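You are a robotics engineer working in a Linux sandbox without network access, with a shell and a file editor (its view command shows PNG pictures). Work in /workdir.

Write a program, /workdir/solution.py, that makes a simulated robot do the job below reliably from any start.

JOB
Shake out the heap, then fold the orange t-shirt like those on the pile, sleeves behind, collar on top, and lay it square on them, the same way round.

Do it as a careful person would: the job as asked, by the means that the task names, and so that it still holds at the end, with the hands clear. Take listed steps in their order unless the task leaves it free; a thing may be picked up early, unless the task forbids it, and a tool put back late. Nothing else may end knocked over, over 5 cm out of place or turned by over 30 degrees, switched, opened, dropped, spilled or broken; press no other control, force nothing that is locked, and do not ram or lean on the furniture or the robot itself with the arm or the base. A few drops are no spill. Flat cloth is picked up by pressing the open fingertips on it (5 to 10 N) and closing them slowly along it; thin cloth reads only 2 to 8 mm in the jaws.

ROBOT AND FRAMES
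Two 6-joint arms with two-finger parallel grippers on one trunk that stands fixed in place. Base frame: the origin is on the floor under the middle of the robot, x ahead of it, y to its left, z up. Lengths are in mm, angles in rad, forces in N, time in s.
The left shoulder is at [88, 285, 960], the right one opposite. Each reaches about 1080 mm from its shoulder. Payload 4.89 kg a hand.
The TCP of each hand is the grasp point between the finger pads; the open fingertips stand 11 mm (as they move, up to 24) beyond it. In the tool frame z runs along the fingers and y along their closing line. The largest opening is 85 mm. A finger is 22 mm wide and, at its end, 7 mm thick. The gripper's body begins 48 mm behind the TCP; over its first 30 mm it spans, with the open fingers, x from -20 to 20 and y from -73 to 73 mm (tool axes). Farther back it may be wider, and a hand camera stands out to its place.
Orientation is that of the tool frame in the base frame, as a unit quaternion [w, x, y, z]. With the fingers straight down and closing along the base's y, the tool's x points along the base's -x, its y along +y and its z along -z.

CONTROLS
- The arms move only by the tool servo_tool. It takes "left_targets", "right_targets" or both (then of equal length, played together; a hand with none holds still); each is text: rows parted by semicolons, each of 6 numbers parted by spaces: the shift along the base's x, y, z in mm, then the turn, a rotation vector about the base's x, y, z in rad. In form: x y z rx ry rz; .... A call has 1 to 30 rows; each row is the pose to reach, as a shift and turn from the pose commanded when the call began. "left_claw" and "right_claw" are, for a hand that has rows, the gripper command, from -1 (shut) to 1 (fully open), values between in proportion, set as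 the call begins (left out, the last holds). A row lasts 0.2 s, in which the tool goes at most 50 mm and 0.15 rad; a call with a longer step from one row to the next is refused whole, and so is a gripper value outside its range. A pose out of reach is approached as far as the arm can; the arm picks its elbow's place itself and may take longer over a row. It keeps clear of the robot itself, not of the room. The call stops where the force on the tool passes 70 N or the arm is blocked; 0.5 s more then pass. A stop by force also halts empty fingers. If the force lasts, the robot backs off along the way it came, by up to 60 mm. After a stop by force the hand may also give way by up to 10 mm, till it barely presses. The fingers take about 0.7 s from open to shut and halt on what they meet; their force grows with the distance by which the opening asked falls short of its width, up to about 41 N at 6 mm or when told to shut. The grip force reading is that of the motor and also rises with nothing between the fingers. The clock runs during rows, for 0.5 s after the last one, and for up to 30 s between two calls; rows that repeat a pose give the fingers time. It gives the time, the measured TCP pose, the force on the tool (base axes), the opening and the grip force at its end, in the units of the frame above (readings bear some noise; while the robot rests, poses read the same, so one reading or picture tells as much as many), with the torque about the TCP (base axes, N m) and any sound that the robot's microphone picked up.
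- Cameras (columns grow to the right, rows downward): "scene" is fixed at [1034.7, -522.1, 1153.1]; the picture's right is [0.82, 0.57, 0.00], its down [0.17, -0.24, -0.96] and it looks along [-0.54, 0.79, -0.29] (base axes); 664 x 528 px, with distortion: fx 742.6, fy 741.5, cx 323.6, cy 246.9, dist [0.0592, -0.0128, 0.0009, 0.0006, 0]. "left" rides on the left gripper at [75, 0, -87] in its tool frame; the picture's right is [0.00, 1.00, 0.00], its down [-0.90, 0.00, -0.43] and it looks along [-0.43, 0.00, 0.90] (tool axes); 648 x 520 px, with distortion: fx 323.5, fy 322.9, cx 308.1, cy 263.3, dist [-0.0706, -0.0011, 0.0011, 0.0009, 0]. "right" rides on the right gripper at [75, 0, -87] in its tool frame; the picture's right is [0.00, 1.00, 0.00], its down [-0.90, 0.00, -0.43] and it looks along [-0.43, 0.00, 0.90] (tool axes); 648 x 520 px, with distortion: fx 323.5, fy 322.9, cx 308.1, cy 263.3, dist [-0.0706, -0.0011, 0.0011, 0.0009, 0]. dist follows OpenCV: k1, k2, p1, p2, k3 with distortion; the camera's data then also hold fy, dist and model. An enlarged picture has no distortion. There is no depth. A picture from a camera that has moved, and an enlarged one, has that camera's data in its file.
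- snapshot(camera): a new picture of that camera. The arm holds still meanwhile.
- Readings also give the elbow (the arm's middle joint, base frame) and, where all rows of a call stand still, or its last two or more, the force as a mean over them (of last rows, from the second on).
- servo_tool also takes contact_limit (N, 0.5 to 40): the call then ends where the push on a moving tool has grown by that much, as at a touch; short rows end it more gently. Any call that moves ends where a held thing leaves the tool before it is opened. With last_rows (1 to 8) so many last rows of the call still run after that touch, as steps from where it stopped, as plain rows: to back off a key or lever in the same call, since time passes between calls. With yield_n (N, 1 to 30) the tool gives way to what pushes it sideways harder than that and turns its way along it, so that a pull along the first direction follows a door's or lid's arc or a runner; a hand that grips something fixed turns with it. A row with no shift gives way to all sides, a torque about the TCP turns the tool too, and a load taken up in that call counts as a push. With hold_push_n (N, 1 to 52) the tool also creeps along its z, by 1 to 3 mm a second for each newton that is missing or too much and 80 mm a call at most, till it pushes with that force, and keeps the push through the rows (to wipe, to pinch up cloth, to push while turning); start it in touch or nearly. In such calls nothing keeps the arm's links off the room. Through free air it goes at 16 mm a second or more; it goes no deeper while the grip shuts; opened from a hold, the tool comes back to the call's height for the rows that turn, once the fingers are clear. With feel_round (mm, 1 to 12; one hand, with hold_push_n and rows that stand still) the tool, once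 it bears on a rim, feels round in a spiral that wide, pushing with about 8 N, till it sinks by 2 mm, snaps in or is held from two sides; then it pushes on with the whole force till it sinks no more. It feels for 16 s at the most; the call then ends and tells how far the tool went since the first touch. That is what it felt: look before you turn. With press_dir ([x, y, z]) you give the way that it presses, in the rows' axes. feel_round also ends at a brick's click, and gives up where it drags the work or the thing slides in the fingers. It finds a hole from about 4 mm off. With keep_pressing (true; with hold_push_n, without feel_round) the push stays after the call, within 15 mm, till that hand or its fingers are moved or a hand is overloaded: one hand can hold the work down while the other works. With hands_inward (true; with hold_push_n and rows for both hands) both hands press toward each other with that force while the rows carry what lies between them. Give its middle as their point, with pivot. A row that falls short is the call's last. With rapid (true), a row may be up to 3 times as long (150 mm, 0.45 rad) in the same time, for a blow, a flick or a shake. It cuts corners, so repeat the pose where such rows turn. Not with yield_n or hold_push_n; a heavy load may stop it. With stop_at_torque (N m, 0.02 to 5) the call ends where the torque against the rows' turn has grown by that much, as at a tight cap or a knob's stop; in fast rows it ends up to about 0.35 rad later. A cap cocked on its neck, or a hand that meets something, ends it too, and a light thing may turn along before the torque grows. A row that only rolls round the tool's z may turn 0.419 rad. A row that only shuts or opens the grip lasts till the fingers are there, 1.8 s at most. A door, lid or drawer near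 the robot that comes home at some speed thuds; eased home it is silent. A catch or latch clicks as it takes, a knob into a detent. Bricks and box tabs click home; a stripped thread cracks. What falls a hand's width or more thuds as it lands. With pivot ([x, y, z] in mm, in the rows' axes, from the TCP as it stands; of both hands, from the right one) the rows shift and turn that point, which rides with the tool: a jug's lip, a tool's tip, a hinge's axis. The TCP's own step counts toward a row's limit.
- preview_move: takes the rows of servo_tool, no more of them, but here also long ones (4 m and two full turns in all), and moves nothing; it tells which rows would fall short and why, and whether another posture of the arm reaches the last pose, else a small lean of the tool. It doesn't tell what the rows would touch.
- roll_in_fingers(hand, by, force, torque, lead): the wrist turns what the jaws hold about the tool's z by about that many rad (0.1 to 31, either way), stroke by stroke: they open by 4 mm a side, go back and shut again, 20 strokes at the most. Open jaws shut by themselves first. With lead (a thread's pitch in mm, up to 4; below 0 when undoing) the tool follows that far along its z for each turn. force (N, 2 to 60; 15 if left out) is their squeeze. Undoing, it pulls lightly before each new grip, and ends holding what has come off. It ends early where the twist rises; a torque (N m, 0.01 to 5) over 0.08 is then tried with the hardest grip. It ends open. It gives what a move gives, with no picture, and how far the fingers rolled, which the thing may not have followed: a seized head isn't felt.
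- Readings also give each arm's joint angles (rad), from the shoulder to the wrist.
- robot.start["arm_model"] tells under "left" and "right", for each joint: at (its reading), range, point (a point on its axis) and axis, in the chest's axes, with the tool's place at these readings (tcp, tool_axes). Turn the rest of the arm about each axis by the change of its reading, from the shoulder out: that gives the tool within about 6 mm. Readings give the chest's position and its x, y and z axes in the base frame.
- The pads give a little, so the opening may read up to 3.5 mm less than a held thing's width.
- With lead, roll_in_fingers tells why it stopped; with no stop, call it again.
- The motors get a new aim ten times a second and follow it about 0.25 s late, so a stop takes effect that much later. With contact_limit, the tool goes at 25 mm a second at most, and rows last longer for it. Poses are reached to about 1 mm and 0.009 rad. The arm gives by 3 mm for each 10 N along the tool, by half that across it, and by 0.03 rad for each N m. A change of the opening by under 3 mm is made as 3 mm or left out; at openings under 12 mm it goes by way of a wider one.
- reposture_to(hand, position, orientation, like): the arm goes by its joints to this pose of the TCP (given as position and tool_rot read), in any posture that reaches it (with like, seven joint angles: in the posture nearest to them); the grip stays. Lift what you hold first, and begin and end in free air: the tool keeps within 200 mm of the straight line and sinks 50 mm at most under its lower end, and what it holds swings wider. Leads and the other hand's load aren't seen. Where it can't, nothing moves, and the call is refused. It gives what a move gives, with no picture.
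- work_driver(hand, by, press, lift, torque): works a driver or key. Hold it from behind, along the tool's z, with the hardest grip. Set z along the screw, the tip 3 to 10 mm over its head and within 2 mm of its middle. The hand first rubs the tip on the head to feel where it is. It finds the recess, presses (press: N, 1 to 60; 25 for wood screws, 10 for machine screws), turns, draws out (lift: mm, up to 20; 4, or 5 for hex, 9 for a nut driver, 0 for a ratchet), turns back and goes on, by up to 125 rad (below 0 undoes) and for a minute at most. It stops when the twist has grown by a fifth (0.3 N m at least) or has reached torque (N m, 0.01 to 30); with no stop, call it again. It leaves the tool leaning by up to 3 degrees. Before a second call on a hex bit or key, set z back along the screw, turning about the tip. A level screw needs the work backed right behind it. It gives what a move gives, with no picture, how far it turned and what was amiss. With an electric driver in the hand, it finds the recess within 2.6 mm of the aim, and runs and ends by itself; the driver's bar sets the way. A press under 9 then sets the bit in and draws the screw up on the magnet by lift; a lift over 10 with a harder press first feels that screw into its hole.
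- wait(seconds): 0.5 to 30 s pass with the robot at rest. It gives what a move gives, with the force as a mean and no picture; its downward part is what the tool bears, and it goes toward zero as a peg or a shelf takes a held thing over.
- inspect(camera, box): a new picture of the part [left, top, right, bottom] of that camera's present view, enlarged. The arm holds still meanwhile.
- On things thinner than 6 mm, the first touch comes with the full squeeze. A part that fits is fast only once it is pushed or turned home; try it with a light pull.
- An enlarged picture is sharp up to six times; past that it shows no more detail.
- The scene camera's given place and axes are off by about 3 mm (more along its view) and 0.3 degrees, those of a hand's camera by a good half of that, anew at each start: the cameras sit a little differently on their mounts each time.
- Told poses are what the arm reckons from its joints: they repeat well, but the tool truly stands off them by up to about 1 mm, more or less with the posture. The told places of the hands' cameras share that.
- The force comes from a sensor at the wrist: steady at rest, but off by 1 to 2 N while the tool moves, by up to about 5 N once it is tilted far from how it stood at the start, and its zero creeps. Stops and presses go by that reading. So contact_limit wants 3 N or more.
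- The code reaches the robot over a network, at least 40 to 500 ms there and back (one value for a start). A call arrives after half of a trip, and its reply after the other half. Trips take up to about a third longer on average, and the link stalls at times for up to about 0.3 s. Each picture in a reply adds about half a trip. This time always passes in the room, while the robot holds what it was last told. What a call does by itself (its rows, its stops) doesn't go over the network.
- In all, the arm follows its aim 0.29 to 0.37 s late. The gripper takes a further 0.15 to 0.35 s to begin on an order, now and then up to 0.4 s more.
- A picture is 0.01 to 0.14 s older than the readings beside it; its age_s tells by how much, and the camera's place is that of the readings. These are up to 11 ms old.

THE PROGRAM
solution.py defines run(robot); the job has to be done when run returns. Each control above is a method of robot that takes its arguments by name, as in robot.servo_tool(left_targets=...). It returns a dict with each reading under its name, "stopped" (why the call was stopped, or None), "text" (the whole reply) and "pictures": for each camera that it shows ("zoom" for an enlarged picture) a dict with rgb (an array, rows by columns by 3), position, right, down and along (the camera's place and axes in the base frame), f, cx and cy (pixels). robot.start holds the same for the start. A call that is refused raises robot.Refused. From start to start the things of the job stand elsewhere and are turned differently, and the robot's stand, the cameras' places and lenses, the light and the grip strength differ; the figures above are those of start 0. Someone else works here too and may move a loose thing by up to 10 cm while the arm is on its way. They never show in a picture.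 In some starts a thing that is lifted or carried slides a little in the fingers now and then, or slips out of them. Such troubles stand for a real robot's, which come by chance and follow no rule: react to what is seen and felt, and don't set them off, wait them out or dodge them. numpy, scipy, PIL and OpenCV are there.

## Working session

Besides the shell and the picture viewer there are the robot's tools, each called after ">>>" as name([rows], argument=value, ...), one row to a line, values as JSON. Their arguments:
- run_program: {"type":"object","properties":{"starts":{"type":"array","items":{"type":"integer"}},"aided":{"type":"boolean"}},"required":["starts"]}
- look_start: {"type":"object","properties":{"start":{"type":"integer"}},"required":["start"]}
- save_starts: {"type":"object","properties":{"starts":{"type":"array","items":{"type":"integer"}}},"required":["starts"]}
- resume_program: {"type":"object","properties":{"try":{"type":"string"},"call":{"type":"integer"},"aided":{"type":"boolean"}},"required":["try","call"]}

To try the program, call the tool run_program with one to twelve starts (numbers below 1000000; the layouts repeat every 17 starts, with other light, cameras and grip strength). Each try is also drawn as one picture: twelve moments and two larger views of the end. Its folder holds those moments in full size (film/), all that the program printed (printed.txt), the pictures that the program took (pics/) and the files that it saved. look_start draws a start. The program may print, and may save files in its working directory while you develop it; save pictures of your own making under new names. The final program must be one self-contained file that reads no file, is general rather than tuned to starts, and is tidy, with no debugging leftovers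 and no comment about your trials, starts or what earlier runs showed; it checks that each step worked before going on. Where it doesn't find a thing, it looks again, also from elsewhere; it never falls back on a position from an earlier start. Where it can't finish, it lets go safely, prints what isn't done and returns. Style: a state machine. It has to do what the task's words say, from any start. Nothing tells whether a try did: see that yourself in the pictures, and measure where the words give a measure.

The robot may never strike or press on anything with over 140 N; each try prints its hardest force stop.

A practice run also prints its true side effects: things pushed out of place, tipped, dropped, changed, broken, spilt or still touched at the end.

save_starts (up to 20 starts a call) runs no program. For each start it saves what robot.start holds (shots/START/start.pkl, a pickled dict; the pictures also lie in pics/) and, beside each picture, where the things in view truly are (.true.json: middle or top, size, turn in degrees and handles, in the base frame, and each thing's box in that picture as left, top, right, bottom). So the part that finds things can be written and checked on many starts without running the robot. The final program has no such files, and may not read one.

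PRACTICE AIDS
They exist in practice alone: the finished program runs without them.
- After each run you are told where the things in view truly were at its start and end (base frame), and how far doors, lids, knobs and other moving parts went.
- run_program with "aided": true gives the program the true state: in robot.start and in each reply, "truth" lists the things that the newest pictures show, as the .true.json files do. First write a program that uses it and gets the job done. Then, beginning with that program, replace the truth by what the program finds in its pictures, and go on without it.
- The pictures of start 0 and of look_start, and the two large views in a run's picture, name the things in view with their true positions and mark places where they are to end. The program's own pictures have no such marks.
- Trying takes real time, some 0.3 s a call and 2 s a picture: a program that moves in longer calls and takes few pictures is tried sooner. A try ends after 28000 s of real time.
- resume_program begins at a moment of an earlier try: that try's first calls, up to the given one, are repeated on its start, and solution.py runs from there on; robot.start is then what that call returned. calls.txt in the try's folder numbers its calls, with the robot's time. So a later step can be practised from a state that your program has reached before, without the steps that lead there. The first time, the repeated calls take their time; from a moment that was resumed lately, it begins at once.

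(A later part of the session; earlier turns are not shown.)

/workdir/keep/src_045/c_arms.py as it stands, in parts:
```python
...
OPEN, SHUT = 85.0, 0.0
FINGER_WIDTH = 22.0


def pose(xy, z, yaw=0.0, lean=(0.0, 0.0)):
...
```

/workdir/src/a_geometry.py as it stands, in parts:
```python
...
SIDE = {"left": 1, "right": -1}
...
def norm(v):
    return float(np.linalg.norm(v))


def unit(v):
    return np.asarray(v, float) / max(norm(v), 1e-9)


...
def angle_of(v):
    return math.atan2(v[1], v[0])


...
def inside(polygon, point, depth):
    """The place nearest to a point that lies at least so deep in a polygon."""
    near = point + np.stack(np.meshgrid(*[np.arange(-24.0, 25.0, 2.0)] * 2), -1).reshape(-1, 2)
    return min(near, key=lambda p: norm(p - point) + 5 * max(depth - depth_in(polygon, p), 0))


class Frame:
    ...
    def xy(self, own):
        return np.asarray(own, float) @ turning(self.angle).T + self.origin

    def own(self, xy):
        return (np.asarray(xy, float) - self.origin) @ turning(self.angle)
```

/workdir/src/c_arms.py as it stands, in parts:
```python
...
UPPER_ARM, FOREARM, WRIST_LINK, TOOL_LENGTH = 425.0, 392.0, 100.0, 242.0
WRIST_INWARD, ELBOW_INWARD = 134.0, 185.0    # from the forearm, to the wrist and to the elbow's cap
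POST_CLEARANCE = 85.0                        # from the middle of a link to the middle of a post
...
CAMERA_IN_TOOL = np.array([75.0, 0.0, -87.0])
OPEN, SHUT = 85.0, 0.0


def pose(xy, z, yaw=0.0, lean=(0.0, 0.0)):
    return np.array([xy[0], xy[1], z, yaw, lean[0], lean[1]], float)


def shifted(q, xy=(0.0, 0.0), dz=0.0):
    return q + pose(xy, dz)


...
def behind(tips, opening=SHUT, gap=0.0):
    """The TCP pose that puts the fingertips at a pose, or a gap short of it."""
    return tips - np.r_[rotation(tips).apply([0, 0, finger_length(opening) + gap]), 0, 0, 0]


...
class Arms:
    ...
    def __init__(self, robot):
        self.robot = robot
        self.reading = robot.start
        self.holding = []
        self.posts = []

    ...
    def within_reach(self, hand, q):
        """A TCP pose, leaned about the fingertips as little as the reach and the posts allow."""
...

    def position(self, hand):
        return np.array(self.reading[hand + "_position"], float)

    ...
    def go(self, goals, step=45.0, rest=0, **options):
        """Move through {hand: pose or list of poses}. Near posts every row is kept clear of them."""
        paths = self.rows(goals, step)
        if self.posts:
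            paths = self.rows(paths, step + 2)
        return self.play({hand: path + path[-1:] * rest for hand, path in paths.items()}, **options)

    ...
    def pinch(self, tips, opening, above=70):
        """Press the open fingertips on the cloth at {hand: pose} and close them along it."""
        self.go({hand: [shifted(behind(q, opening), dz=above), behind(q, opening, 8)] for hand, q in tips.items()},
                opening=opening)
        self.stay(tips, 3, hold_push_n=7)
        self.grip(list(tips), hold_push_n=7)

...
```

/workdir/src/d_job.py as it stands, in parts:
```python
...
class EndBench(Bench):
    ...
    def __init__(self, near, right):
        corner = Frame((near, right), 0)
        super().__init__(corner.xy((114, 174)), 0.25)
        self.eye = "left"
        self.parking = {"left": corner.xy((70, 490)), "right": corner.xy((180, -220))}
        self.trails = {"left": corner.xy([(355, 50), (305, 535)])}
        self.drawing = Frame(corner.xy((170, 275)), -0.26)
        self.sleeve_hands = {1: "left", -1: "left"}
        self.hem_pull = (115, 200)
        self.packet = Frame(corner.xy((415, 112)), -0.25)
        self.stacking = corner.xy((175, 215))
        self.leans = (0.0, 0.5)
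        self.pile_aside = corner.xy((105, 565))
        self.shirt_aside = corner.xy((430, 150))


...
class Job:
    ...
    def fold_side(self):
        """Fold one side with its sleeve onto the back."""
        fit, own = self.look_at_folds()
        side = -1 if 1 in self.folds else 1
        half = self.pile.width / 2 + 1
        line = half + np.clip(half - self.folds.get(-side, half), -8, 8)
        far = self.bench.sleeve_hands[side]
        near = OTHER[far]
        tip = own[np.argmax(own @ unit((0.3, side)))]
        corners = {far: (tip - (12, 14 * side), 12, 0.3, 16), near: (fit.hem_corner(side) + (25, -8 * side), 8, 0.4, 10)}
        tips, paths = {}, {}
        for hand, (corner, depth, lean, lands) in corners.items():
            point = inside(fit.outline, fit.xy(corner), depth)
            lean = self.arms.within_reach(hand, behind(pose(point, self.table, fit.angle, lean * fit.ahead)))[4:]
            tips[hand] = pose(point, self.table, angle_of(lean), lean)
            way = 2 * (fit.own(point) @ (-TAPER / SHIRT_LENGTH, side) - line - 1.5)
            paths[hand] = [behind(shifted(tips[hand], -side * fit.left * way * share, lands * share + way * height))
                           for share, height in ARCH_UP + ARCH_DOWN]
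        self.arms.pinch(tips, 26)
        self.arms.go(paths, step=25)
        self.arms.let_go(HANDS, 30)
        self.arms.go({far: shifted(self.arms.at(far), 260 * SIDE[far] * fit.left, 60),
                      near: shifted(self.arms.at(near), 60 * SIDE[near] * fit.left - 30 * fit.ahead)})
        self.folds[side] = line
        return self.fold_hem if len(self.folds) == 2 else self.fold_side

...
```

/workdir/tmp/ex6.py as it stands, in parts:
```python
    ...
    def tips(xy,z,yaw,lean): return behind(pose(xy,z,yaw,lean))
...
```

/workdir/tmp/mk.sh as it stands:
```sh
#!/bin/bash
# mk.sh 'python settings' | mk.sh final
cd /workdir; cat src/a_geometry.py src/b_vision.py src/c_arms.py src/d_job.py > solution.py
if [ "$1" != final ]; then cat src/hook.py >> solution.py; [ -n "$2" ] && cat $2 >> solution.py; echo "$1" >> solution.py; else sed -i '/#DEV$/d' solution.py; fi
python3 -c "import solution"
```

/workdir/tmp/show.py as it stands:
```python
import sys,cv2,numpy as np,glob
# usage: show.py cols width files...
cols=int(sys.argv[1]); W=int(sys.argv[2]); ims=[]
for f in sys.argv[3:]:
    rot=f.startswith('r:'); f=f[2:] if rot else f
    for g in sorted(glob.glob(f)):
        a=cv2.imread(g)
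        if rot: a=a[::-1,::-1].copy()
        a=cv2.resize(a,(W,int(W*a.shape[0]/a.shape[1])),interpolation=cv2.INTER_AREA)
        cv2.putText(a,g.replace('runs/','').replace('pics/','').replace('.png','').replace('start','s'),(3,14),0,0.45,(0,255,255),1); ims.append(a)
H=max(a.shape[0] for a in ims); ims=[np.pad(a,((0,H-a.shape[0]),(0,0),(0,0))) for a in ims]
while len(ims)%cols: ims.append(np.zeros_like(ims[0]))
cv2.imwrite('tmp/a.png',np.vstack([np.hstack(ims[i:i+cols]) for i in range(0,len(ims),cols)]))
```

```bash
cd /workdir && cat tmp/m7.py; echo ------; cat tmp/m6.py; echo ------; cat tmp/m3.py; echo -----; cat tmp/off.py; cat tmp/sum.sh tmp/rep.sh; nproc
```

```text
exec(open('/workdir/tmp/off.py').read())
ELBOW_INWARD=180
class R: start={}
A=Arms(R); A.posts=[np.array([281.,151])]; T=730
def need(hand,tips):
    try: return '%5.2f,%5.2f'%tuple(A.within_reach(hand,behind(tips))[4:])
    except Trouble: return '     NO    '
print('                 Lhem        Rhem        Rsleeve     spreadend   hemback     hemend')
for ang in (0.25,0.35,0.45):
  for org in ((430,270),(450,270),(450,295),(470,270),(470,295),(480,320)):
    B=Frame(org,ang); S=Frame(B.xy((18+437,0)),ang)
    print(ang,org,need('right',pose(S.xy((-412,149)),T,ang,0.4*B.ahead)),need('right',pose(S.xy((-412,-149)),T,ang,0.4*B.ahead)),need('left',pose(S.xy((-122,-226)),T,ang,0.3*B.ahead)),
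      need('right',pose(B.xy((372,-170)),T+14,ang+.8)),need('right',pose(B.xy((-20,-68)),T+200,ang+1.57)),need('right',pose(B.xy((270,-68)),T+23,ang+1.57)),I(S.xy((-110,240))),I(S.xy((-437,157))))
------
exec(open('/workdir/tmp/off.py').read())
class R: start={}
A=Arms(R); A.posts=[np.array([281.,151])]; B=EndBench(336,96); T=730; a=B.angle
def need(name,hand,tips):
    q=behind(tips)
    try: w=A.within_reach(hand,q); r=np.round(w[4:],2).tolist() if norm(w[4:]-q[4:])>0.01 else ''
    except Trouble: r='NO'
    print(f'{name:14s} {hand[0]} {I(tips[:3])} {np.round(tips[4:],2).tolist()} reach {posture(hand,q)[0]:.0f} room {A.room(hand,q):.0f}',r)
def span(name,mid,z,a,lean=(0,0),half=72):
    F=Frame(mid,a)
    for h,l in zip(HANDS,lean): need(name,h,pose(F.xy((0,SIDE[h]*half)),z,a-SIDE[h]*np.pi/2,l*F.ahead))
for hd,ac in ((15,0),(35,-25),(35,25)):
      S=Frame(B.xy((hd+437,ac)),a); print(' hem depth',hd,ac)
      need('L hem corner','right',pose(S.xy((-412,149)),T,a,0.4*B.ahead))
      need('R hem corner','right',pose(S.xy((-412,-149)),T,a,0.4*B.ahead))
      need('R sleeve','left',pose(S.xy((-122,-226)),T,a,0.3*B.ahead))
      need('R sleeve arch','left',pose(S.xy((-122,-95)),T+140,a,0.3*B.ahead))
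      need('L sleeve land','left',pose(S.xy((-122,-48)),T+16,a,0.3*B.ahead))
for nm,d,z in (('hem grip',30,0),('hem back',-20,200),('hem end',270,23)): span(nm,B.xy((d,0)),T+z,a,half=68)
need('view','left',pose(B.xy((50,20)),T+446,a,0.13*B.ahead)); need('view','right',pose(B.xy((50,-120)),T+446,a,0.13*B.ahead))
s,e=B.trails['left']
for sh,h in ((0.06,410),(0.3,290),(0.54,170)): need('trail','left',pose(s+sh*(e-s),T+h-24,-0.25))
P=B.packet; need('turn','right',pose(P.origin,T+22,0)); span('pinch',P.xy((94,0)),T+4,P.angle); span('rise',P.xy((30,0)),T+150,P.angle); span('hang',P.xy((-65,0)),T+290,P.angle)
for ang in (90,100):
    P=Frame(B.stacking,math.radians(ang)); span('beyond',P.xy((145,0)),T+290,P.angle,(0,0.5)); span('end',P.xy((-78,0)),T+59,P.angle,(0,0.5)); span('swept',P.xy((-118,0)),T+130,P.angle,(0,0.5))
for pt in ((830,273),(620,300),B.packet.origin,B.stacking,(552,276)):
    for side in (1,-1):
        v=pose(pt,745+410,-side*np.pi/2,(0,0.27*side)); v[:3]-=rotation(v).apply(CAMERA_IN_TOOL); print('look',I(pt),side,round(A.room('left',v)),end='; ')
    print()
for y in (420,360,300,240,180,120):
    print(y,[ (lambda t:'--' if t is None else '%.2f'%norm(t[4:]))(A.pinch_pose('left',np.array([x,y]),T,np.array([0,1.]))) for x in range(400,1001,60)])
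------
exec(open('/workdir/tmp/off.py').read())
import pickle
def detail(hand,q,post=np.array([281.,151.])):
    base, turned = ARM_BASE[hand], rotation(q)
    tool = turned.apply([0, 0, 1]); wrist = q[:3] - TOOL_LENGTH * tool
    distance = norm((wrist - base)[:2])
    plane = Frame(base[:2], bearing(hand, wrist) + SIDE[hand] * math.asin(SIDESTEP / distance))
    joint = wrist - WRIST_LINK * unit(np.cross(tool, [*plane.left, 0]))
    out, up = plane.own(joint[:2])[0], joint[2] - base[2]; span = math.hypot(out, up)
    bend = math.acos(np.clip((UPPER_ARM ** 2 + span ** 2 - FOREARM ** 2) / (2 * UPPER_ARM * span), -1, 1))
    e=math.atan2(up, out) + bend
    print(I(q[:3]),'plane %.1f'%math.degrees(plane.angle),'elbow',I([425*math.cos(e),960+425*math.sin(e)]),I(plane.xy((425*math.cos(e),0))),'wrist1',I([out,joint[2]]),'post',I(plane.own(post)))
if __name__=='__main__':
  for p,y,l in (((768,294,1051),-1.57,(0,.27)),((770,307,1053),-1.57,(0,.27)),((773,293,1054),-1.57,(0,.27)),((744,252,1086),-1.11,(0.04,.2)),((752,246,1090),-1.09,(0.04,.2))):
    detail('left',pose(p[:2],p[2],y,l))
  detail('left',pose((529.6,380.3),995.5)); detail('right',pose((545.7,-125.8),1075.4))
  s=pickle.load(open('/workdir/shots/3/start.pkl','rb')); print(s['arm_model']['left']); print(s['left_position'],s['left_elbow'],s['chest position'])
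-----
import sys,json,glob,math,cv2,numpy as np
sys.path.insert(0,'/workdir')
exec(''.join(open(f'/workdir/src/{f}.py').read() for f in('a_geometry','b_vision','c_arms','d_job')))
def I(v): return np.round(v).astype(int).tolist()
def pic(path):
    d=json.load(open(path[:-4]+'.json')); d['rgb']=cv2.imread(path)[:,:,::-1].copy(); return d
#!/bin/bash
# sum.sh NNN : compact log + key pictures
cd /workdir; date; fs=""
for d in runs/$1_*; do echo -n "${d#runs/}: "; grep -e '^==' -e PRINT -e box -e Error -e 'stop at' $d/log.txt | sed 's/ (after call \([0-9]*\)).*//; s/^== //; s/   box \[[^]]*\] /b/; s/PRINT //' | tr '\n' '|' | sed 's/^survey|measure|b[^|]*|\(b[^|]*\)|find_end/\1/; s/pick_up|shake_out|draw_out|judge/PSDJ/g; s/spread|judge/S/g'; grep '^[0-9]' $d/log.txt | tail -1 | cut -d' ' -f3
for p in "fold_hem head" "turn_shirt tail" "take_up tail" "fetch_pile tail" "check_stack tail"; do set -- $1 $p; f=$(ls $d/v*$2.png 2>/dev/null| $3 -1); fs="$fs ${f:-tmp/blank.png}"; done; done
python3 tmp/show.py 10 200 $fs
#!/bin/bash
# rep.sh run-glob [lines]
cd /workdir; date; for d in runs/$1; do echo "#### $d"; sed 's/(.* hand): the force on the tool changed by as much as was a[s]*/TOUCH/' $d/log.txt | grep -v "${3:-^zzz}" | cut -c1-170 | tail -${2:-100}; done
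python3 tmp/show.py 6 320 "runs/$1/v*.png"
2
```

View /workdir/shots/3/pics/000_scene.png

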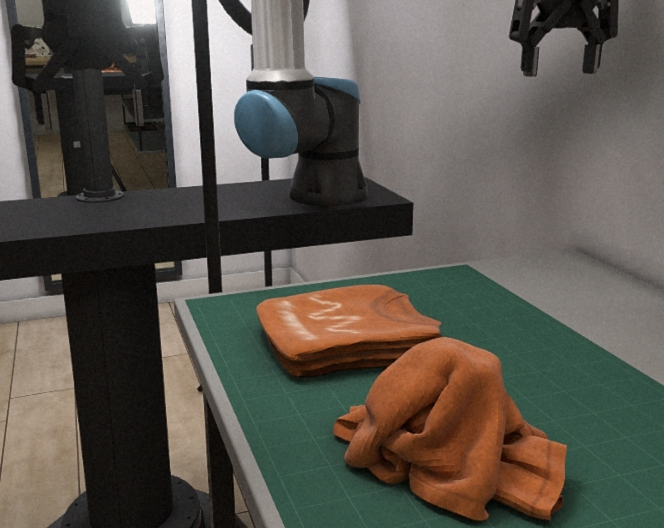

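```bash
cd /workdir && python3 - <<'E'
import re
p='src/d_job.py'; s=open(p).read()
s=s.replace("super().__init__(corner.xy((114, 174)), 0.25)","super().__init__(corner.xy((114, 184)), 0.35)")
old=s[s.index("            point = inside(fit.outline, fit.xy(corner), depth)\n"):s.index("            way = 2 * (fit.own(point)")]
new='''            point = inside(fit.outline, fit.xy(corner), depth)
            tips[hand] = self.arms.corner_pinch(hand, point - 12 * fit.ahead, self.table, lean * fit.ahead)
'''
s=s.replace(old,new)
open(p,'w').write(s)
p='src/c_arms.py'; s=open(p).read()
s=s.replace("WRIST_INWARD, ELBOW_INWARD = 134.0, 185.0","WRIST_INWARD, ELBOW_INWARD = 134.0, 180.0")
s=s.replace("OPEN, SHUT = 85.0, 0.0\n","FINGER_WIDTH = 22.0\nOPEN, SHUT = 85.0, 0.0\n")
s=s.replace('''    def position(self, hand):
''','''    def corner_pinch(self, hand, xy, z, lean):
        """A fingertip pose that leans at least so much and sets the fingers' lower corners on a point."""
        lean = self.within_reach(hand, behind(pose(xy + FINGER_WIDTH / 2 * unit(lean), z, angle_of(lean), lean)))[4:]
        camera_above = SIDE[hand] * np.pi * (norm(lean) > 0.62)
        return pose(xy + FINGER_WIDTH / 2 / math.cos(norm(lean)) * unit(lean), z, angle_of(lean) + camera_above, lean)

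    def position(self, hand):
''')
s=s.replace('''        self.go({hand: [shifted(behind(q, opening), dz=above), behind(q, opening, 8)] for hand, q in tips.items()},
                opening=opening)
''','''        gaps = {hand: 8 + FINGER_WIDTH / 2 * math.tan(norm(q[4:])) for hand, q in tips.items()}
        self.go({hand: [shifted(behind(q, opening), dz=above), behind(q, opening, gaps[hand])]
                 for hand, q in tips.items()}, opening=opening)
''')
open(p,'w').write(s)
E
grep -n "corner_pinch" -A3 src/d_job.py; python3 tmp/m6.py; tmp/mk.sh "STOP={'recover':1,'judge':7}; LIMIT=700"
```

```text
454:            tips[hand] = self.arms.corner_pinch(hand, point - 12 * fit.ahead, self.table, lean * fit.ahead)
455-            way = 2 * (fit.own(point) @ (-TAPER / SHIRT_LENGTH, side) - line - 1.5)
456-            paths[hand] = [behind(shifted(tips[hand], -side * fit.left * way * share, lands * share + way * height))
457-                           for share, height in ARCH_UP + ARCH_DOWN]
 hem depth 15 0
L hem corner   r [436, 434, 730] [0.38, 0.14] reach 58 room -14 [0.29, 0.22]
R hem corner   r [539, 154, 730] [0.38, 0.14] reach 264 room 48 
R sleeve       l [837, 181, 730] [0.28, 0.1] reach 173 room -40 [0.32, -0.42]
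R sleeve arch  l [793, 304, 870] [0.28, 0.1] reach 236 room 1 [0.29, 0.06]
L sleeve land  l [776, 348, 746] [0.28, 0.1] reach 276 room 16 
 hem depth 35 -25
L hem corner   r [464, 417, 730] [0.38, 0.14] reach 64 room 8 
R hem corner   r [566, 137, 730] [0.38, 0.14] reach 260 room 74 
R sleeve       l [865, 164, 730] [0.28, 0.1] reach 141 room -43 [0.32, -0.5]
R sleeve arch  l [820, 287, 870] [0.28, 0.1] reach 206 room -4 [0.3, 0.0]
L sleeve land  l [804, 331, 746] [0.28, 0.1] reach 246 room 10 
 hem depth 35 25
L hem corner   r [447, 464, 730] [0.38, 0.14] reach 26 room -18 [0.28, 0.24]
R hem corner   r [549, 184, 730] [0.38, 0.14] reach 233 room 36 
R sleeve       l [848, 211, 730] [0.28, 0.1] reach 174 room -28 [0.32, -0.29]
R sleeve arch  l [803, 334, 870] [0.28, 0.1] reach 232 room 11 
L sleeve land  l [787, 378, 746] [0.28, 0.1] reach 270 room 25 
hem grip       l [455, 354, 730] [0.0, 0.0] reach 537 room 43 
hem grip       r [501, 226, 730] [0.0, 0.0] reach 145 room 52 
hem back       l [408, 337, 930] [0.0, 0.0] reach 487 room 83 
hem back       r [455, 209, 930] [0.0, 0.0] reach 144 room 12 
hem end        l [680, 436, 753] [0.0, 0.0] reach 308 room 50 
hem end        r [727, 309, 753] [0.0, 0.0] reach -64 room -64 [0.19, 0.21]
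view           l [490, 316, 1176] [0.12, 0.04] reach 266 room 74 
view           r [538, 184, 1176] [0.12, 0.04] reach 32 room 32 
trail          l [688, 175, 1116] [0.0, 0.0] reach 116 room 20 
trail          l [676, 292, 996] [0.0, 0.0] reach 220 room 38 
trail          l [664, 408, 876] [0.0, 0.0] reach 295 room 43 
turn           r [751, 208, 752] [0.0, 0.0] reach -9 room -9 [0.04, 0.04]
pinch          l [860, 255, 734] [0.0, -0.0] reach 110 room -5 [0.02, -0.12]
pinch          r [824, 115, 734] [0.0, -0.0] reach -7 room -7 [0.05, 0.03]
rise           l [798, 270, 880] [0.0, -0.0] reach 150 room -0 [0.01, -0.06]
rise           r [762, 131, 880] [0.0, -0.0] reach 13 room 13 
hang           l [706, 294, 1020] [0.0, -0.0] reach 183 room 24 
hang           r [670, 154, 1020] [0.0, -0.0] reach 20 room 20 
beyond         l [439, 456, 1020] [0.0, 0.0] reach 403 room 93 
beyond         r [583, 456, 1020] [0.0, 0.5] reach -33 room -33 [0.08, 0.64]
end            l [439, 233, 789] [0.0, 0.0] reach 502 room 21 
end            r [583, 233, 789] [0.0, 0.5] reach 182 room 150 
swept          l [439, 193, 860] [0.0, 0.0] reach 456 room -4 [-0.01, -0.06]
swept          r [583, 193, 860] [0.0, 0.5] reach 203 room 166 
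beyond         l [415, 441, 1020] [-0.0, 0.0] reach 419 room 94 
beyond         r [557, 466, 1020] [-0.09, 0.49] reach -40 room -40 [0.0, 0.65]
end            l [454, 222, 789] [-0.0, 0.0] reach 483 room 20 
end            r [595, 247, 789] [-0.09, 0.49] reach 148 room 148 
swept          l [461, 182, 860] [-0.0, 0.0] reach 433 room 2 [-0.0, -0.02]
swept          r [602, 207, 860] [-0.09, 0.49] reach 162 room 162 
look [830, 273] 1 -34; look [830, 273] -1 31; 
look [620, 300] 1 77; look [620, 300] -1 76; 
look [751, 208] 1 -53; look [751, 208] -1 16; 
look [511, 311] 1 47; look [511, 311] -1 107; 
look [552, 276] 1 75; look [552, 276] -1 120; 
420 ['0.00', '0.00', '0.00', '0.00', '0.00', '0.00', '0.00', '0.00', '0.00', '0.00', '0.10']
360 ['0.00', '0.00', '0.00', '0.00', '0.00', '0.00', '0.00', '0.00', '0.00', '0.00', '0.10']
300 ['0.00', '0.00', '0.00', '0.00', '0.00', '0.00', '0.00', '0.00', '0.02', '0.00', '0.18']
240 ['0.00', '0.00', '0.38', '0.36', '0.38', '0.40', '0.30', '0.30', '0.30', '0.32', '0.32']
180 ['0.26', '0.04', '0.50', '0.50', '0.50', '0.50', '0.50', '0.52', '0.52', '0.52', '0.52']
120 ['0.32', '0.10', '--', '--', '--', '--', '--', '--', '--', '--', '--']
```

>>> run_program(starts=[3,6,20,23,79,80,82,94,85])

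```text
start 3: the program ran to its end; ended at 200 s after 80 calls; force stops 0; side effects: merch pile was pushed out of place; picture: runs/048_start3/film.png
truly, at the start (base frame, mm): orange t-shirt middle [828.0, 271.0, 762.0], its own corners (two of the hem, then the upper outer ends) [[822.0, 192.0, 731.0], [824.0, 265.0, 731.0], [933.0, 306.0, 731.0], [744.0, 228.0, 731.0]], the middle of its top edge [863.0, 351.0, 735.0], 21% lying open; folded orange t-shirt middle [552.0, 276.0, 761.0], turned 0.0 degrees; folded orange t-shirt middle [561.0, 286.0, 740.0], turned -2.0 degrees
truly, at the end (base frame, mm): orange t-shirt middle [684.0, 358.0, 738.0], its own corners (two of the hem, then the upper outer ends) [[487.0, 262.0, 756.0], [479.0, 294.0, 742.0], [769.0, 378.0, 746.0], [756.0, 392.0, 767.0]], the middle of its top edge [873.0, 418.0, 732.0], 46% lying open; folded orange t-shirt middle [439.0, 650.0, 761.0], turned 0.0 degrees; folded orange t-shirt middle [448.0, 661.0, 740.0], turned -3.0 degrees; duster middle [1063.0, 632.0, 747.0], its own corners [[946.0, 591.0, 732.0], [1021.0, 640.0, 731.0], [1157.0, 683.0, 731.0], [997.0, 651.0, 733.0]], 22% lying open

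start 6: the program ran to its end; ended at 488 s after 184 calls; force stops 0; side effects: merch pile was pushed out of place; pressed on wallx+ with the arm or base; picture: runs/048_start6/film.png
truly, at the start (base frame, mm): orange t-shirt middle [834.0, 276.0, 762.0], its own corners (two of the hem, then the upper outer ends) [[848.0, 198.0, 731.0], [832.0, 269.0, 731.0], [927.0, 336.0, 731.0], [764.0, 213.0, 731.0]], the middle of its top edge [848.0, 362.0, 735.0], 21% lying open; folded orange t-shirt middle [527.0, 359.0, 761.0], turned 10.0 degrees; folded orange t-shirt middle [527.0, 373.0, 740.0], turned 7.0 degrees
truly, at the end (base frame, mm): orange t-shirt middle [682.0, 377.0, 735.0], its own corners (two of the hem, then the upper outer ends) [[535.0, 158.0, 742.0], [423.0, 437.0, 732.0], [665.0, 618.0, 738.0], [860.0, 225.0, 761.0]], the middle of its top edge [847.0, 446.0, 732.0], 90% lying open; folded orange t-shirt middle [440.0, 661.0, 761.0], turned 9.0 degrees; folded orange t-shirt middle [440.0, 674.0, 740.0], turned 7.0 degrees; duster middle [1063.0, 632.0, 747.0], its own corners [[946.0, 591.0, 732.0], [1021.0, 640.0, 731.0], [1157.0, 683.0, 731.0], [997.0, 651.0, 733.0]], 22% lying open

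start 20: the program ran to its end; ended at 197 s after 80 calls; force stops 0; side effects: merch pile was pushed out of place; picture: runs/048_start20/film.png
truly, at the start (base frame, mm): orange t-shirt middle [828.0, 271.0, 762.0], its own corners (two of the hem, then the upper outer ends) [[822.0, 192.0, 731.0], [824.0, 265.0, 731.0], [933.0, 306.0, 731.0], [744.0, 228.0, 731.0]], the middle of its top edge [863.0, 351.0, 735.0], 21% lying open; folded orange t-shirt middle [552.0, 276.0, 761.0], turned 0.0 degrees; folded orange t-shirt middle [561.0, 286.0, 740.0], turned -2.0 degrees
truly, at the end (base frame, mm): orange t-shirt middle [679.0, 356.0, 738.0], its own corners (two of the hem, then the upper outer ends) [[488.0, 243.0, 746.0], [468.0, 302.0, 742.0], [778.0, 371.0, 752.0], [765.0, 404.0, 748.0]], the middle of its top edge [864.0, 433.0, 732.0], 47% lying open; folded orange t-shirt middle [441.0, 649.0, 761.0], turned 0.0 degrees; folded orange t-shirt middle [449.0, 660.0, 740.0], turned -3.0 degrees; duster middle [1063.0, 632.0, 747.0], its own corners [[946.0, 591.0, 732.0], [1021.0, 640.0, 731.0], [1157.0, 683.0, 731.0], [997.0, 651.0, 733.0]], 22% lying open

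start 23: the program ran to its end; ended at 498 s after 201 calls; force stops 0; side effects: merch pile was pushed out of place; merch pile was pushed out of place; picture: runs/048_start23/film.png
truly, at the start (base frame, mm): orange t-shirt middle [834.0, 276.0, 762.0], its own corners (two of the hem, then the upper outer ends) [[848.0, 198.0, 731.0], [832.0, 269.0, 731.0], [927.0, 336.0, 731.0], [764.0, 213.0, 731.0]], the middle of its top edge [848.0, 362.0, 735.0], 21% lying open; folded orange t-shirt middle [527.0, 359.0, 761.0], turned 10.0 degrees; folded orange t-shirt middle [527.0, 373.0, 740.0], turned 7.0 degrees
truly, at the end (base frame, mm): orange t-shirt middle [581.0, 318.0, 737.0], its own corners (two of the hem, then the upper outer ends) [[611.0, 587.0, 740.0], [746.0, 400.0, 732.0], [605.0, 100.0, 737.0], [719.0, 314.0, 739.0]], the middle of its top edge [531.0, 148.0, 752.0], 53% lying open; folded orange t-shirt middle [453.0, 622.0, 740.0], turned 4.0 degrees; folded orange t-shirt middle [440.0, 658.0, 761.0], turned 7.0 degrees

start 79: the program ran to its end; ended at 416 s after 174 calls; force stops 0; side effects: none; picture: runs/048_start79/film.png
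truly, at the start (base frame, mm): orange t-shirt middle [825.0, 198.0, 762.0], its own corners (two of the hem, then the upper outer ends) [[748.0, 178.0, 731.0], [818.0, 200.0, 731.0], [893.0, 111.0, 731.0], [756.0, 262.0, 731.0]], the middle of its top edge [912.0, 192.0, 735.0], 21% lying open; folded orange t-shirt middle [869.0, 441.0, 761.0], turned -65.0 degrees; folded orange t-shirt middle [881.0, 436.0, 740.0], turned -68.0 degrees
truly, at the end (base frame, mm): orange t-shirt middle [860.0, 437.0, 785.0], its own corners (two of the hem, then the upper outer ends) [[902.0, 523.0, 773.0], [964.0, 449.0, 780.0], [864.0, 449.0, 782.0], [909.0, 420.0, 785.0]], the middle of its top edge [970.0, 475.0, 773.0], 28% lying open; folded orange t-shirt middle [869.0, 436.0, 761.0], turned -65.0 degrees; folded orange t-shirt middle [881.0, 432.0, 740.0], turned -68.0 degrees

start 80: the program ran to its end; ended at 602 s after 222 calls; force stops 0; side effects: none; picture: runs/048_start80/film.png
truly, at the start (base frame, mm): orange t-shirt middle [814.0, 114.0, 762.0], its own corners (two of the hem, then the upper outer ends) [[737.0, 131.0, 731.0], [809.0, 119.0, 731.0], [835.0, 6.0, 731.0], [782.0, 203.0, 731.0]], the middle of its top edge [889.0, 69.0, 735.0], 20% lying open; folded orange t-shirt middle [752.0, 379.0, 761.0], turned -98.0 degrees; folded orange t-shirt middle [761.0, 364.0, 740.0], turned -101.0 degrees
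truly, at the end (base frame, mm): orange t-shirt middle [721.0, -15.0, 736.0], its own corners (two of the hem, then the upper outer ends) [[897.0, -183.0, 732.0], [921.0, 127.0, 743.0], [619.0, 213.0, 738.0], [632.0, -254.0, 738.0]], the middle of its top edge [705.0, -5.0, 736.0], 70% lying open; folded orange t-shirt middle [752.0, 379.0, 761.0], turned -98.0 degrees; folded orange t-shirt middle [761.0, 364.0, 740.0], turned -101.0 degrees

start 82: the program ran to its end; ended at 481 s after 211 calls; force stops 0; side effects: none; picture: runs/048_start82/film.png
truly, at the start (base frame, mm): orange t-shirt middle [845.0, 297.0, 762.0], its own corners (two of the hem, then the upper outer ends) [[766.0, 304.0, 731.0], [839.0, 301.0, 731.0], [880.0, 192.0, 731.0], [802.0, 381.0, 731.0]], the middle of its top edge [925.0, 262.0, 735.0], 21% lying open; folded orange t-shirt middle [784.0, 580.0, 761.0], turned -85.0 degrees; folded orange t-shirt middle [798.0, 576.0, 740.0], turned -88.0 degrees
truly, at the end (base frame, mm): orange t-shirt middle [775.0, 583.0, 784.0], its own corners (two of the hem, then the upper outer ends) [[867.0, 641.0, 776.0], [870.0, 514.0, 776.0], [799.0, 624.0, 785.0], [800.0, 555.0, 782.0]], the middle of its top edge [888.0, 593.0, 773.0], 28% lying open; folded orange t-shirt middle [779.0, 579.0, 761.0], turned -86.0 degrees

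start 94: the program ran to its end; ended at 347 s after 154 calls; force stops 0; side effects: none; picture: runs/048_start94/film.png
truly, at the start (base frame, mm): orange t-shirt middle [863.0, 207.0, 762.0], its own corners (two of the hem, then the upper outer ends) [[789.0, 235.0, 731.0], [859.0, 213.0, 731.0], [869.0, 97.0, 731.0], [844.0, 300.0, 731.0]], the middle of its top edge [931.0, 153.0, 735.0], 21% lying open; folded orange t-shirt middle [788.0, 544.0, 761.0], turned -87.0 degrees; folded orange t-shirt middle [799.0, 538.0, 740.0], turned -90.0 degrees
truly, at the end (base frame, mm): orange t-shirt middle [773.0, 536.0, 784.0], its own corners (two of the hem, then the upper outer ends) [[868.0, 585.0, 774.0], [884.0, 501.0, 777.0], [779.0, 554.0, 792.0], [818.0, 507.0, 779.0]], the middle of its top edge [888.0, 543.0, 773.0], 27% lying open; folded orange t-shirt middle [789.0, 531.0, 761.0], turned -88.0 degrees; folded orange t-shirt middle [800.0, 524.0, 740.0], turned -90.0 degrees

start 85: the program ran to its end; ended at 397 s after 141 calls; force stops 0; side effects: none; picture: runs/048_start85/film.png
truly, at the start (base frame, mm): orange t-shirt middle [836.0, 146.0, 762.0], its own corners (two of the hem, then the upper outer ends) [[758.0, 130.0, 731.0], [829.0, 148.0, 731.0], [898.0, 55.0, 731.0], [771.0, 214.0, 731.0]], the middle of its top edge [922.0, 134.0, 735.0], 20% lying open
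truly, at the end (base frame, mm): orange t-shirt middle [863.0, 379.0, 784.0], its own corners (two of the hem, then the upper outer ends) [[940.0, 428.0, 779.0], [967.0, 306.0, 777.0], [879.0, 392.0, 789.0], [856.0, 366.0, 776.0]], the middle of its top edge [981.0, 379.0, 773.0], 29% lying open; folded orange t-shirt middle [870.0, 375.0, 761.0], turned -89.0 degrees; folded orange t-shirt middle [881.0, 367.0, 740.0], turned -91.0 degrees
```

```bash
cd /workdir && tmp/sum.sh 048
```

```text
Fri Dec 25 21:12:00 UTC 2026
048_start20: survey|b[219, 178] a90.1 out0|measure|b[220, 178] a90.5 out4|b[221, 178] a90.4 out4|make_room|b[221, 178] a90.4 out4|make_room|b[222, 180] a90.5 out2|find_end|PSDJ|S|fold_side|fold_side|fold_side: stopped in row 6 (left hand): the arm was blocked (forearm on something outside); the commanded pose is now the measured one|recover|recover: stopped in row 5 (left hand): the arm was blocked; the commanded pose is now the measured one|recover|stop at recover|t197
048_start23: survey|b[219, 178] a98.7 out0|measure|b[220, 179] a99.4 out4|b[223, 180] a99.5 out4|make_room|b[223, 179] a99.6 out4|make_room|b[256, 182] a99.8 out6|find_end|PSDJ|S|fold_side|fold_side|fold_side: the fingers closed on nothing|fold_side|fold_side: stopped in row 6 (left hand): the arm was blocked (forearm on something outside); the commanded pose is now the measured one|recover|judge|find_end|PSDJ|find_end|PSDJ|find_end|PSDJ|find_end|PSDJ|PSDJ|stop at judge|t498
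048_start3: survey|b[219, 178] a89.9 out0|measure|b[220, 179] a90.4 out3|b[220, 180] a90.4 out4|make_room|b[219, 180] a90.4 out4|make_room|b[220, 178] a90.3 out4|find_end|PSDJ|S|fold_side|fold_side|fold_side: stopped in row 6 (left hand): the arm was blocked (forearm on something outside); the commanded pose is now the measured one|recover|recover: stopped in row 5 (left hand): the arm was blocked; the commanded pose is now the measured one|recover|stop at recover|t200
048_start6: survey|b[219, 178] a99.4 out0|measure|b[221, 178] a100.1 out4|b[220, 179] a99.8 out3|make_room|b[219, 179] a99.9 out4|make_room|b[221, 179] a99.4 out3|find_end|PSDJ|S|fold_side|fold_side|fold_side: stopped in row 6 (left hand): the arm was blocked (forearm on something outside); the commanded pose is now the measured one|recover|judge|find_end|PSDJ|find_end|PSDJ|find_end|PSDJ|find_end|PSDJ|S|stop at judge|t488
048_start79: survey|b[219, 178] a25.0 out0|measure|b[220, 178] a24.8 out3|b[220, 178] a25.1 out4|make_room|find_end|PSDJ|PSDJ|S|PSDJ|S|fold_side|fold_side|fold_hem|collar 412 [[409.0, 90.0], [414.0, -91.0]]|turn_shirt|b[216, 180] a-0.4 out2|turn_shirt|b[217, 179] a-175.2 out3|fetch_pile|b[220, 179] a24.9 out4|fetch_pile|b[220, 178] a25.0 out4|take_up|b[217, 180] a-175.1 out3|stack|check_stack|b[222, 191] a27.1 out6|print at -40 -4|return_stack|check_stack|b[226, 187] a26.5 out7|print at -40 -3|Done: the shirt lies folded on the pile.|t416
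048_start80: survey|b[219, 178] a-8.5 out0|measure|b[219, 177] a-8.2 out4|b[219, 177] a-8.2 out3|make_room|find_end|PSDJ|find_end|PSDJ|find_end|pick_up|shake_out|draw_out|shake_out|draw_out|judge|find_end|PSDJ|find_end|PSDJ|find_end|PSDJ|find_end|pick_up|shake_out|draw_out|shake_out|draw_out|judge|find_end|PSDJ|stop at judge|t602
048_start82: survey|b[219, 178] a6.1 out0|measure|b[218, 176] a5.3 out4|b[218, 177] a5.1 out4|make_room|find_end|PSDJ|PSDJ|find_end|PSDJ|find_end|PSDJ|find_end|PSDJ|S|fold_side|fold_side|fold_hem|collar 409 [[398.0, 95.0], [407.0, -83.0]]|turn_shirt|b[208, 174] a-0.4 out3|turn_shirt|b[206, 174] a-173.3 out3|fetch_pile|b[218, 177] a5.1 out3|fetch_pile|b[218, 177] a5.2 out3|take_up|b[206, 173] a-173.3 out3|stack|check_stack|b[223, 187] a5.5 out6|print at -36 -3|return_stack|check_stack|b[223, 186] a5.3 out6|print at -36 -4|Done: the shirt lies folded on the pile.|t481
048_start85: survey|b[219, 178] a2.1 out0|measure|b[220, 178] a2.3 out3|b[221, 180] a2.5 out4|make_room|find_end|PSDJ|PSDJ|S|fold_side|fold_side|fold_hem|collar 413 [[406.0, 101.0], [409.0, -85.0]]|turn_shirt|b[216, 182] a-1.6 out4|turn_shirt|b[217, 183] a-169.5 out3|fetch_pile|b[221, 179] a2.4 out3|fetch_pile|b[222, 180] a2.2 out3|take_up|b[218, 183] a-169.4 out3|stack|check_stack|b[225, 199] a1.1 out5|print at -41 3|return_stack|check_stack|b[230, 196] a0.3 out7|print at -43 3|Done: the shirt lies folded on the pile.|t397
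048_start94: survey|b[219, 178] a3.5 out0|measure|b[222, 178] a2.6 out4|b[220, 178] a2.5 out4|make_room|find_end|PSDJ|pick_up|shake_out|draw_out|draw_out: the trailing corner is out of reach|recover|shake_out|draw_out|judge|S|fold_side|fold_side|fold_hem|collar 414 [[411.0, 88.0], [412.0, -83.0]]|turn_shirt|b[220, 173] a-6.0 out3|turn_shirt|b[219, 174] a-167.0 out2|turn_shirt|b[219, 175] a-178.8 out2|fetch_pile|b[220, 178] a2.5 out4|fetch_pile|b[222, 178] a2.9 out3|take_up|b[219, 175] a-178.7 out2|stack|check_stack|b[217, 191] a5.7 out3|print at -48 1|return_stack|check_stack|b[217, 190] a5.5 out4|print at -49 4|Done: the shirt lies folded on the pile.|t347
```

View /workdir/tmp/a.png

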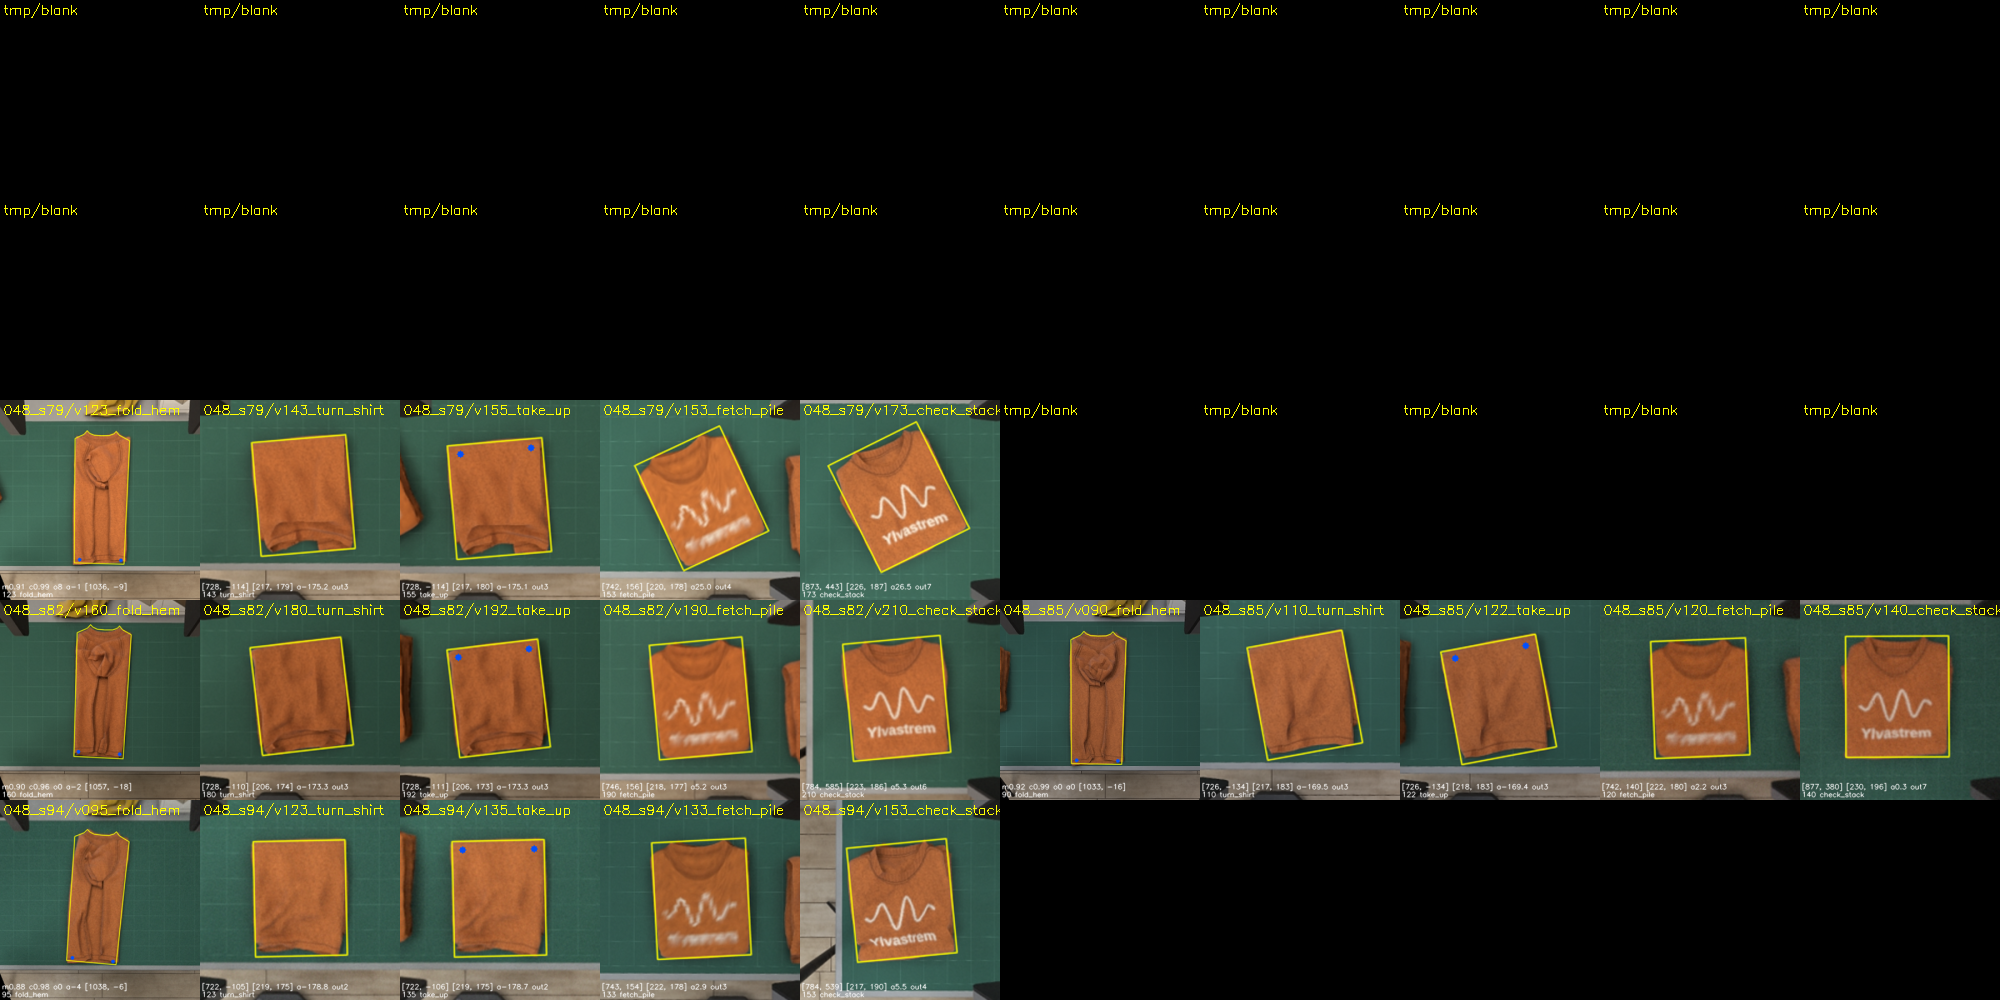

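```bash
cd /workdir && tmp/sum.sh 045 | sed 's/fold_side.*|t/ t/; s/survey.*|b[^|]*|find_end|\(PSDJ\|pick\)/\1/' | cut -c1-200; python3 tmp/show.py 9 220 "runs/048_start80/v*find_end.png" "runs/048_start80/v*draw_out.png" "runs/048_start80/v*judge.png"; diff <(sed -n '/def find_end/,/def spread/p' keep/src_045/d_job.py) <(sed -n '/def find_end/,/def spread/p' src/d_job.py)
```

```text
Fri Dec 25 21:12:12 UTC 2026
045_start3: b[218, 178] a90.3 out4|b[221, 180] a90.4 out4|b[219, 179] a89.7 out4|b[226, 178] a90.0 out3|b[226, 178] a90.1 out2|t86
045_start56: b[220, 179] a4.3 out3|PSDJ|S|PSDJ|S| t391
045_start6: b[219, 179] a99.9 out3|b[220, 179] a99.9 out3|b[221, 179] a99.5 out4|b[220, 179] a99.6 out4|b[219, 178] a99.7 out4|t90
045_start66: b[217, 177] a14.6 out3|PSDJ|PSDJ|S| t371
045_start68: b[220, 179] a2.0 out3|PSDJ|PSDJ|S| t307
045_start69: b[221, 179] a0.4 out4|PSDJ|PSDJ|S|PSDJ|S| t436
045_start70: b[220, 179] a18.1 out3|PSDJ|PSDJ|S| t311
045_start72: b[222, 180] a25.5 out4|PSDJ|PSDJ|S| t340
045_start73: b[219, 177] a4.5 out3|PSDJ|PSDJ|S| t330
045_start76: b[219, 178] a9.9 out4|PSDJ|PSDJ|S|S| t366
045_start77: b[220, 177] a2.8 out4|PSDJ|PSDJ|S|PSDJ|S| t419
045_start78: b[218, 176] a-18.5 out4|PSDJ|PSDJ|S|S| t383
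16c16
<             if self.bench.own(point)[0] < 10 or depth_in(self.pile.polygon, point) > -45:
---
>             if not self.on_table(point) or depth_in(self.pile.polygon, point) > -45:
18,19c18,19
<             for hand in HANDS:
<                 tips = pinch_pose(hand, point, self.table, inward)
---
>             for hand in self.bench.trails:
>                 tips = self.arms.pinch_pose(hand, point, self.table, inward)
39,40c39
<         def over(across, height, yaw, lean=(0, 0)):
<             return pose(self.bench.xy((130, side * across)), self.table + height, self.bench.angle - side * yaw, lean)
---
>         start, end = self.bench.trails[hand]
42,44c41,45
<         aside = shifted(self.parked(OTHER[hand]), self.bench.xy((-60, -100 * side)) - self.bench.origin, 50)
<         self.arms.go({hand: [pose(here[:2], max(here[2], self.table + 220), here[3]), over(60, 570, 0.4)],
<                       OTHER[hand]: aside}, opening=OPEN)
---
>         def over(share, height, yaw, lean=(0, 0)):
>             return pose(start + share * (end - start), self.table + height, self.bench.angle - side * yaw, lean)
> 
>         self.arms.go({hand: [pose(here[:2], max(here[2], self.table + 220), here[3]), over(0.66, 570, 0.4)],
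>                       OTHER[hand]: self.out_of_the_way(OTHER[hand])}, opening=OPEN)
46,48c47,49
<         self.arms.go({hand: over(-280, 550, 0.5, (0.4, -0.5 * side))}, rest=2)
<         self.arms.go({hand: [over(-250, 410, 0.5), over(0, 170, 0.4), over(235, 45, 0.3)]}, step=40)
<         self.where, self.spreads = self.bench.xy((130, 0)), 0
---
>         self.arms.go({hand: over(0, 550, 0.5, (0.4, -0.5 * side))}, rest=2)
>         self.arms.go({hand: [over(0.06, 410, 0.5), over(0.54, 170, 0.4), over(1, 45, 0.3)]}, step=40)
>         self.where, self.spreads = (start + end) / 2, 0
55c56
<         _, outline = self.look_at_bench(hand, 120 * SIDE[hand])
---
>         _, outline = self.look_at_bench(hand, 120)
60,61c61,62
<         tips = pinch_pose(hand, end + 20 * inward, self.table, perp(inward))
<         if tips is None:
---
>         tips = self.arms.pinch_pose(hand, end + 20 * inward, self.table, perp(inward))
>         if tips is None or not self.on_table(tips):
64,65c65,66
<         span = self.stretch(290)
<         if span.gap < 370:
---
>         span = self.stretch(self.bench.drawing, 290)
>         if span.gap < 370 and hand in self.bench.trails:
68c69
<         self.lay(span, 290, 355, 35)
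---
>         self.lay(span, self.bench.drawing, 290, 355, 35)
71c72
<     def stretch(self, hanging):
---
>     def stretch(self, axes, hanging):
73,74c74
<         span, middle, angle = Span(self.arms), self.bench.xy((150, 0)), self.bench.angle
<         z = self.table + hanging + 36
---
>         span, middle, z = Span(self.arms), axes.xy((150, 0)), self.table + hanging + 36
76c76
<                               span.poses(middle, z, angle)), step=40)
---
>                               span.poses(middle, z, axes.angle)), step=40)
78c78
<             if self.arms.go(Span(self.arms).poses(middle, z, angle, wider=70), contact_limit=3):
---
>             if self.arms.go(Span(self.arms).poses(middle, z, axes.angle, wider=70), contact_limit=3):
84c84
<     def lay(self, span, hanging, start, end):
---
>     def lay(self, span, axes, hanging, start, end):
87c87
<             return span.poses(self.bench.xy((depth, 0)), self.table + height, self.bench.angle)
---
>             return span.poses(axes.xy((depth, 0)), self.table + height, axes.angle)
93c93
<         self.where = self.bench.xy((170, 0))
---
>         self.where = axes.xy((170, 0))
121c121
<         if unit(edges["left"][0] - edges["right"][0]) @ self.bench.left < 0.4:
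---
>         if unit(edges["left"][0] - edges["right"][0])[1] < 0.4:
123c123
<         grips = {hand: pinch_pose(hand, point, self.table, normal, self.bench.angle - 0.8 * SIDE[hand])
---
>         grips = {hand: self.arms.pinch_pose(hand, point, self.table, normal, self.bench.angle - 0.8 * SIDE[hand])
125c125
<         return grips if all(tips is not None for tips in grips.values()) else None
---
>         return grips if all(tips is not None and self.on_table(tips) for tips in grips.values()) else None
129,130c129,130
<         seen = {hand: fit.agrees_at(HEM_CORNER * [1, sides[hand]]) for hand in HANDS}
<         for hand in sorted(HANDS, key=seen.get, reverse=True):
---
>         seen = {hand: fit.agrees_at(HEM_CORNER * [1, sides[hand]]) for hand in self.bench.trails}
>         for hand in sorted(seen, key=seen.get, reverse=True):
132,133c132,133
<             tips = pinch_pose(hand, point, self.table, perp(normal))
<             if seen[hand] > 0.4 and tips is not None:
---
>             tips = self.arms.pinch_pose(hand, point, self.table, perp(normal))
>             if seen[hand] > 0.4 and tips is not None and self.on_table(tips):
```

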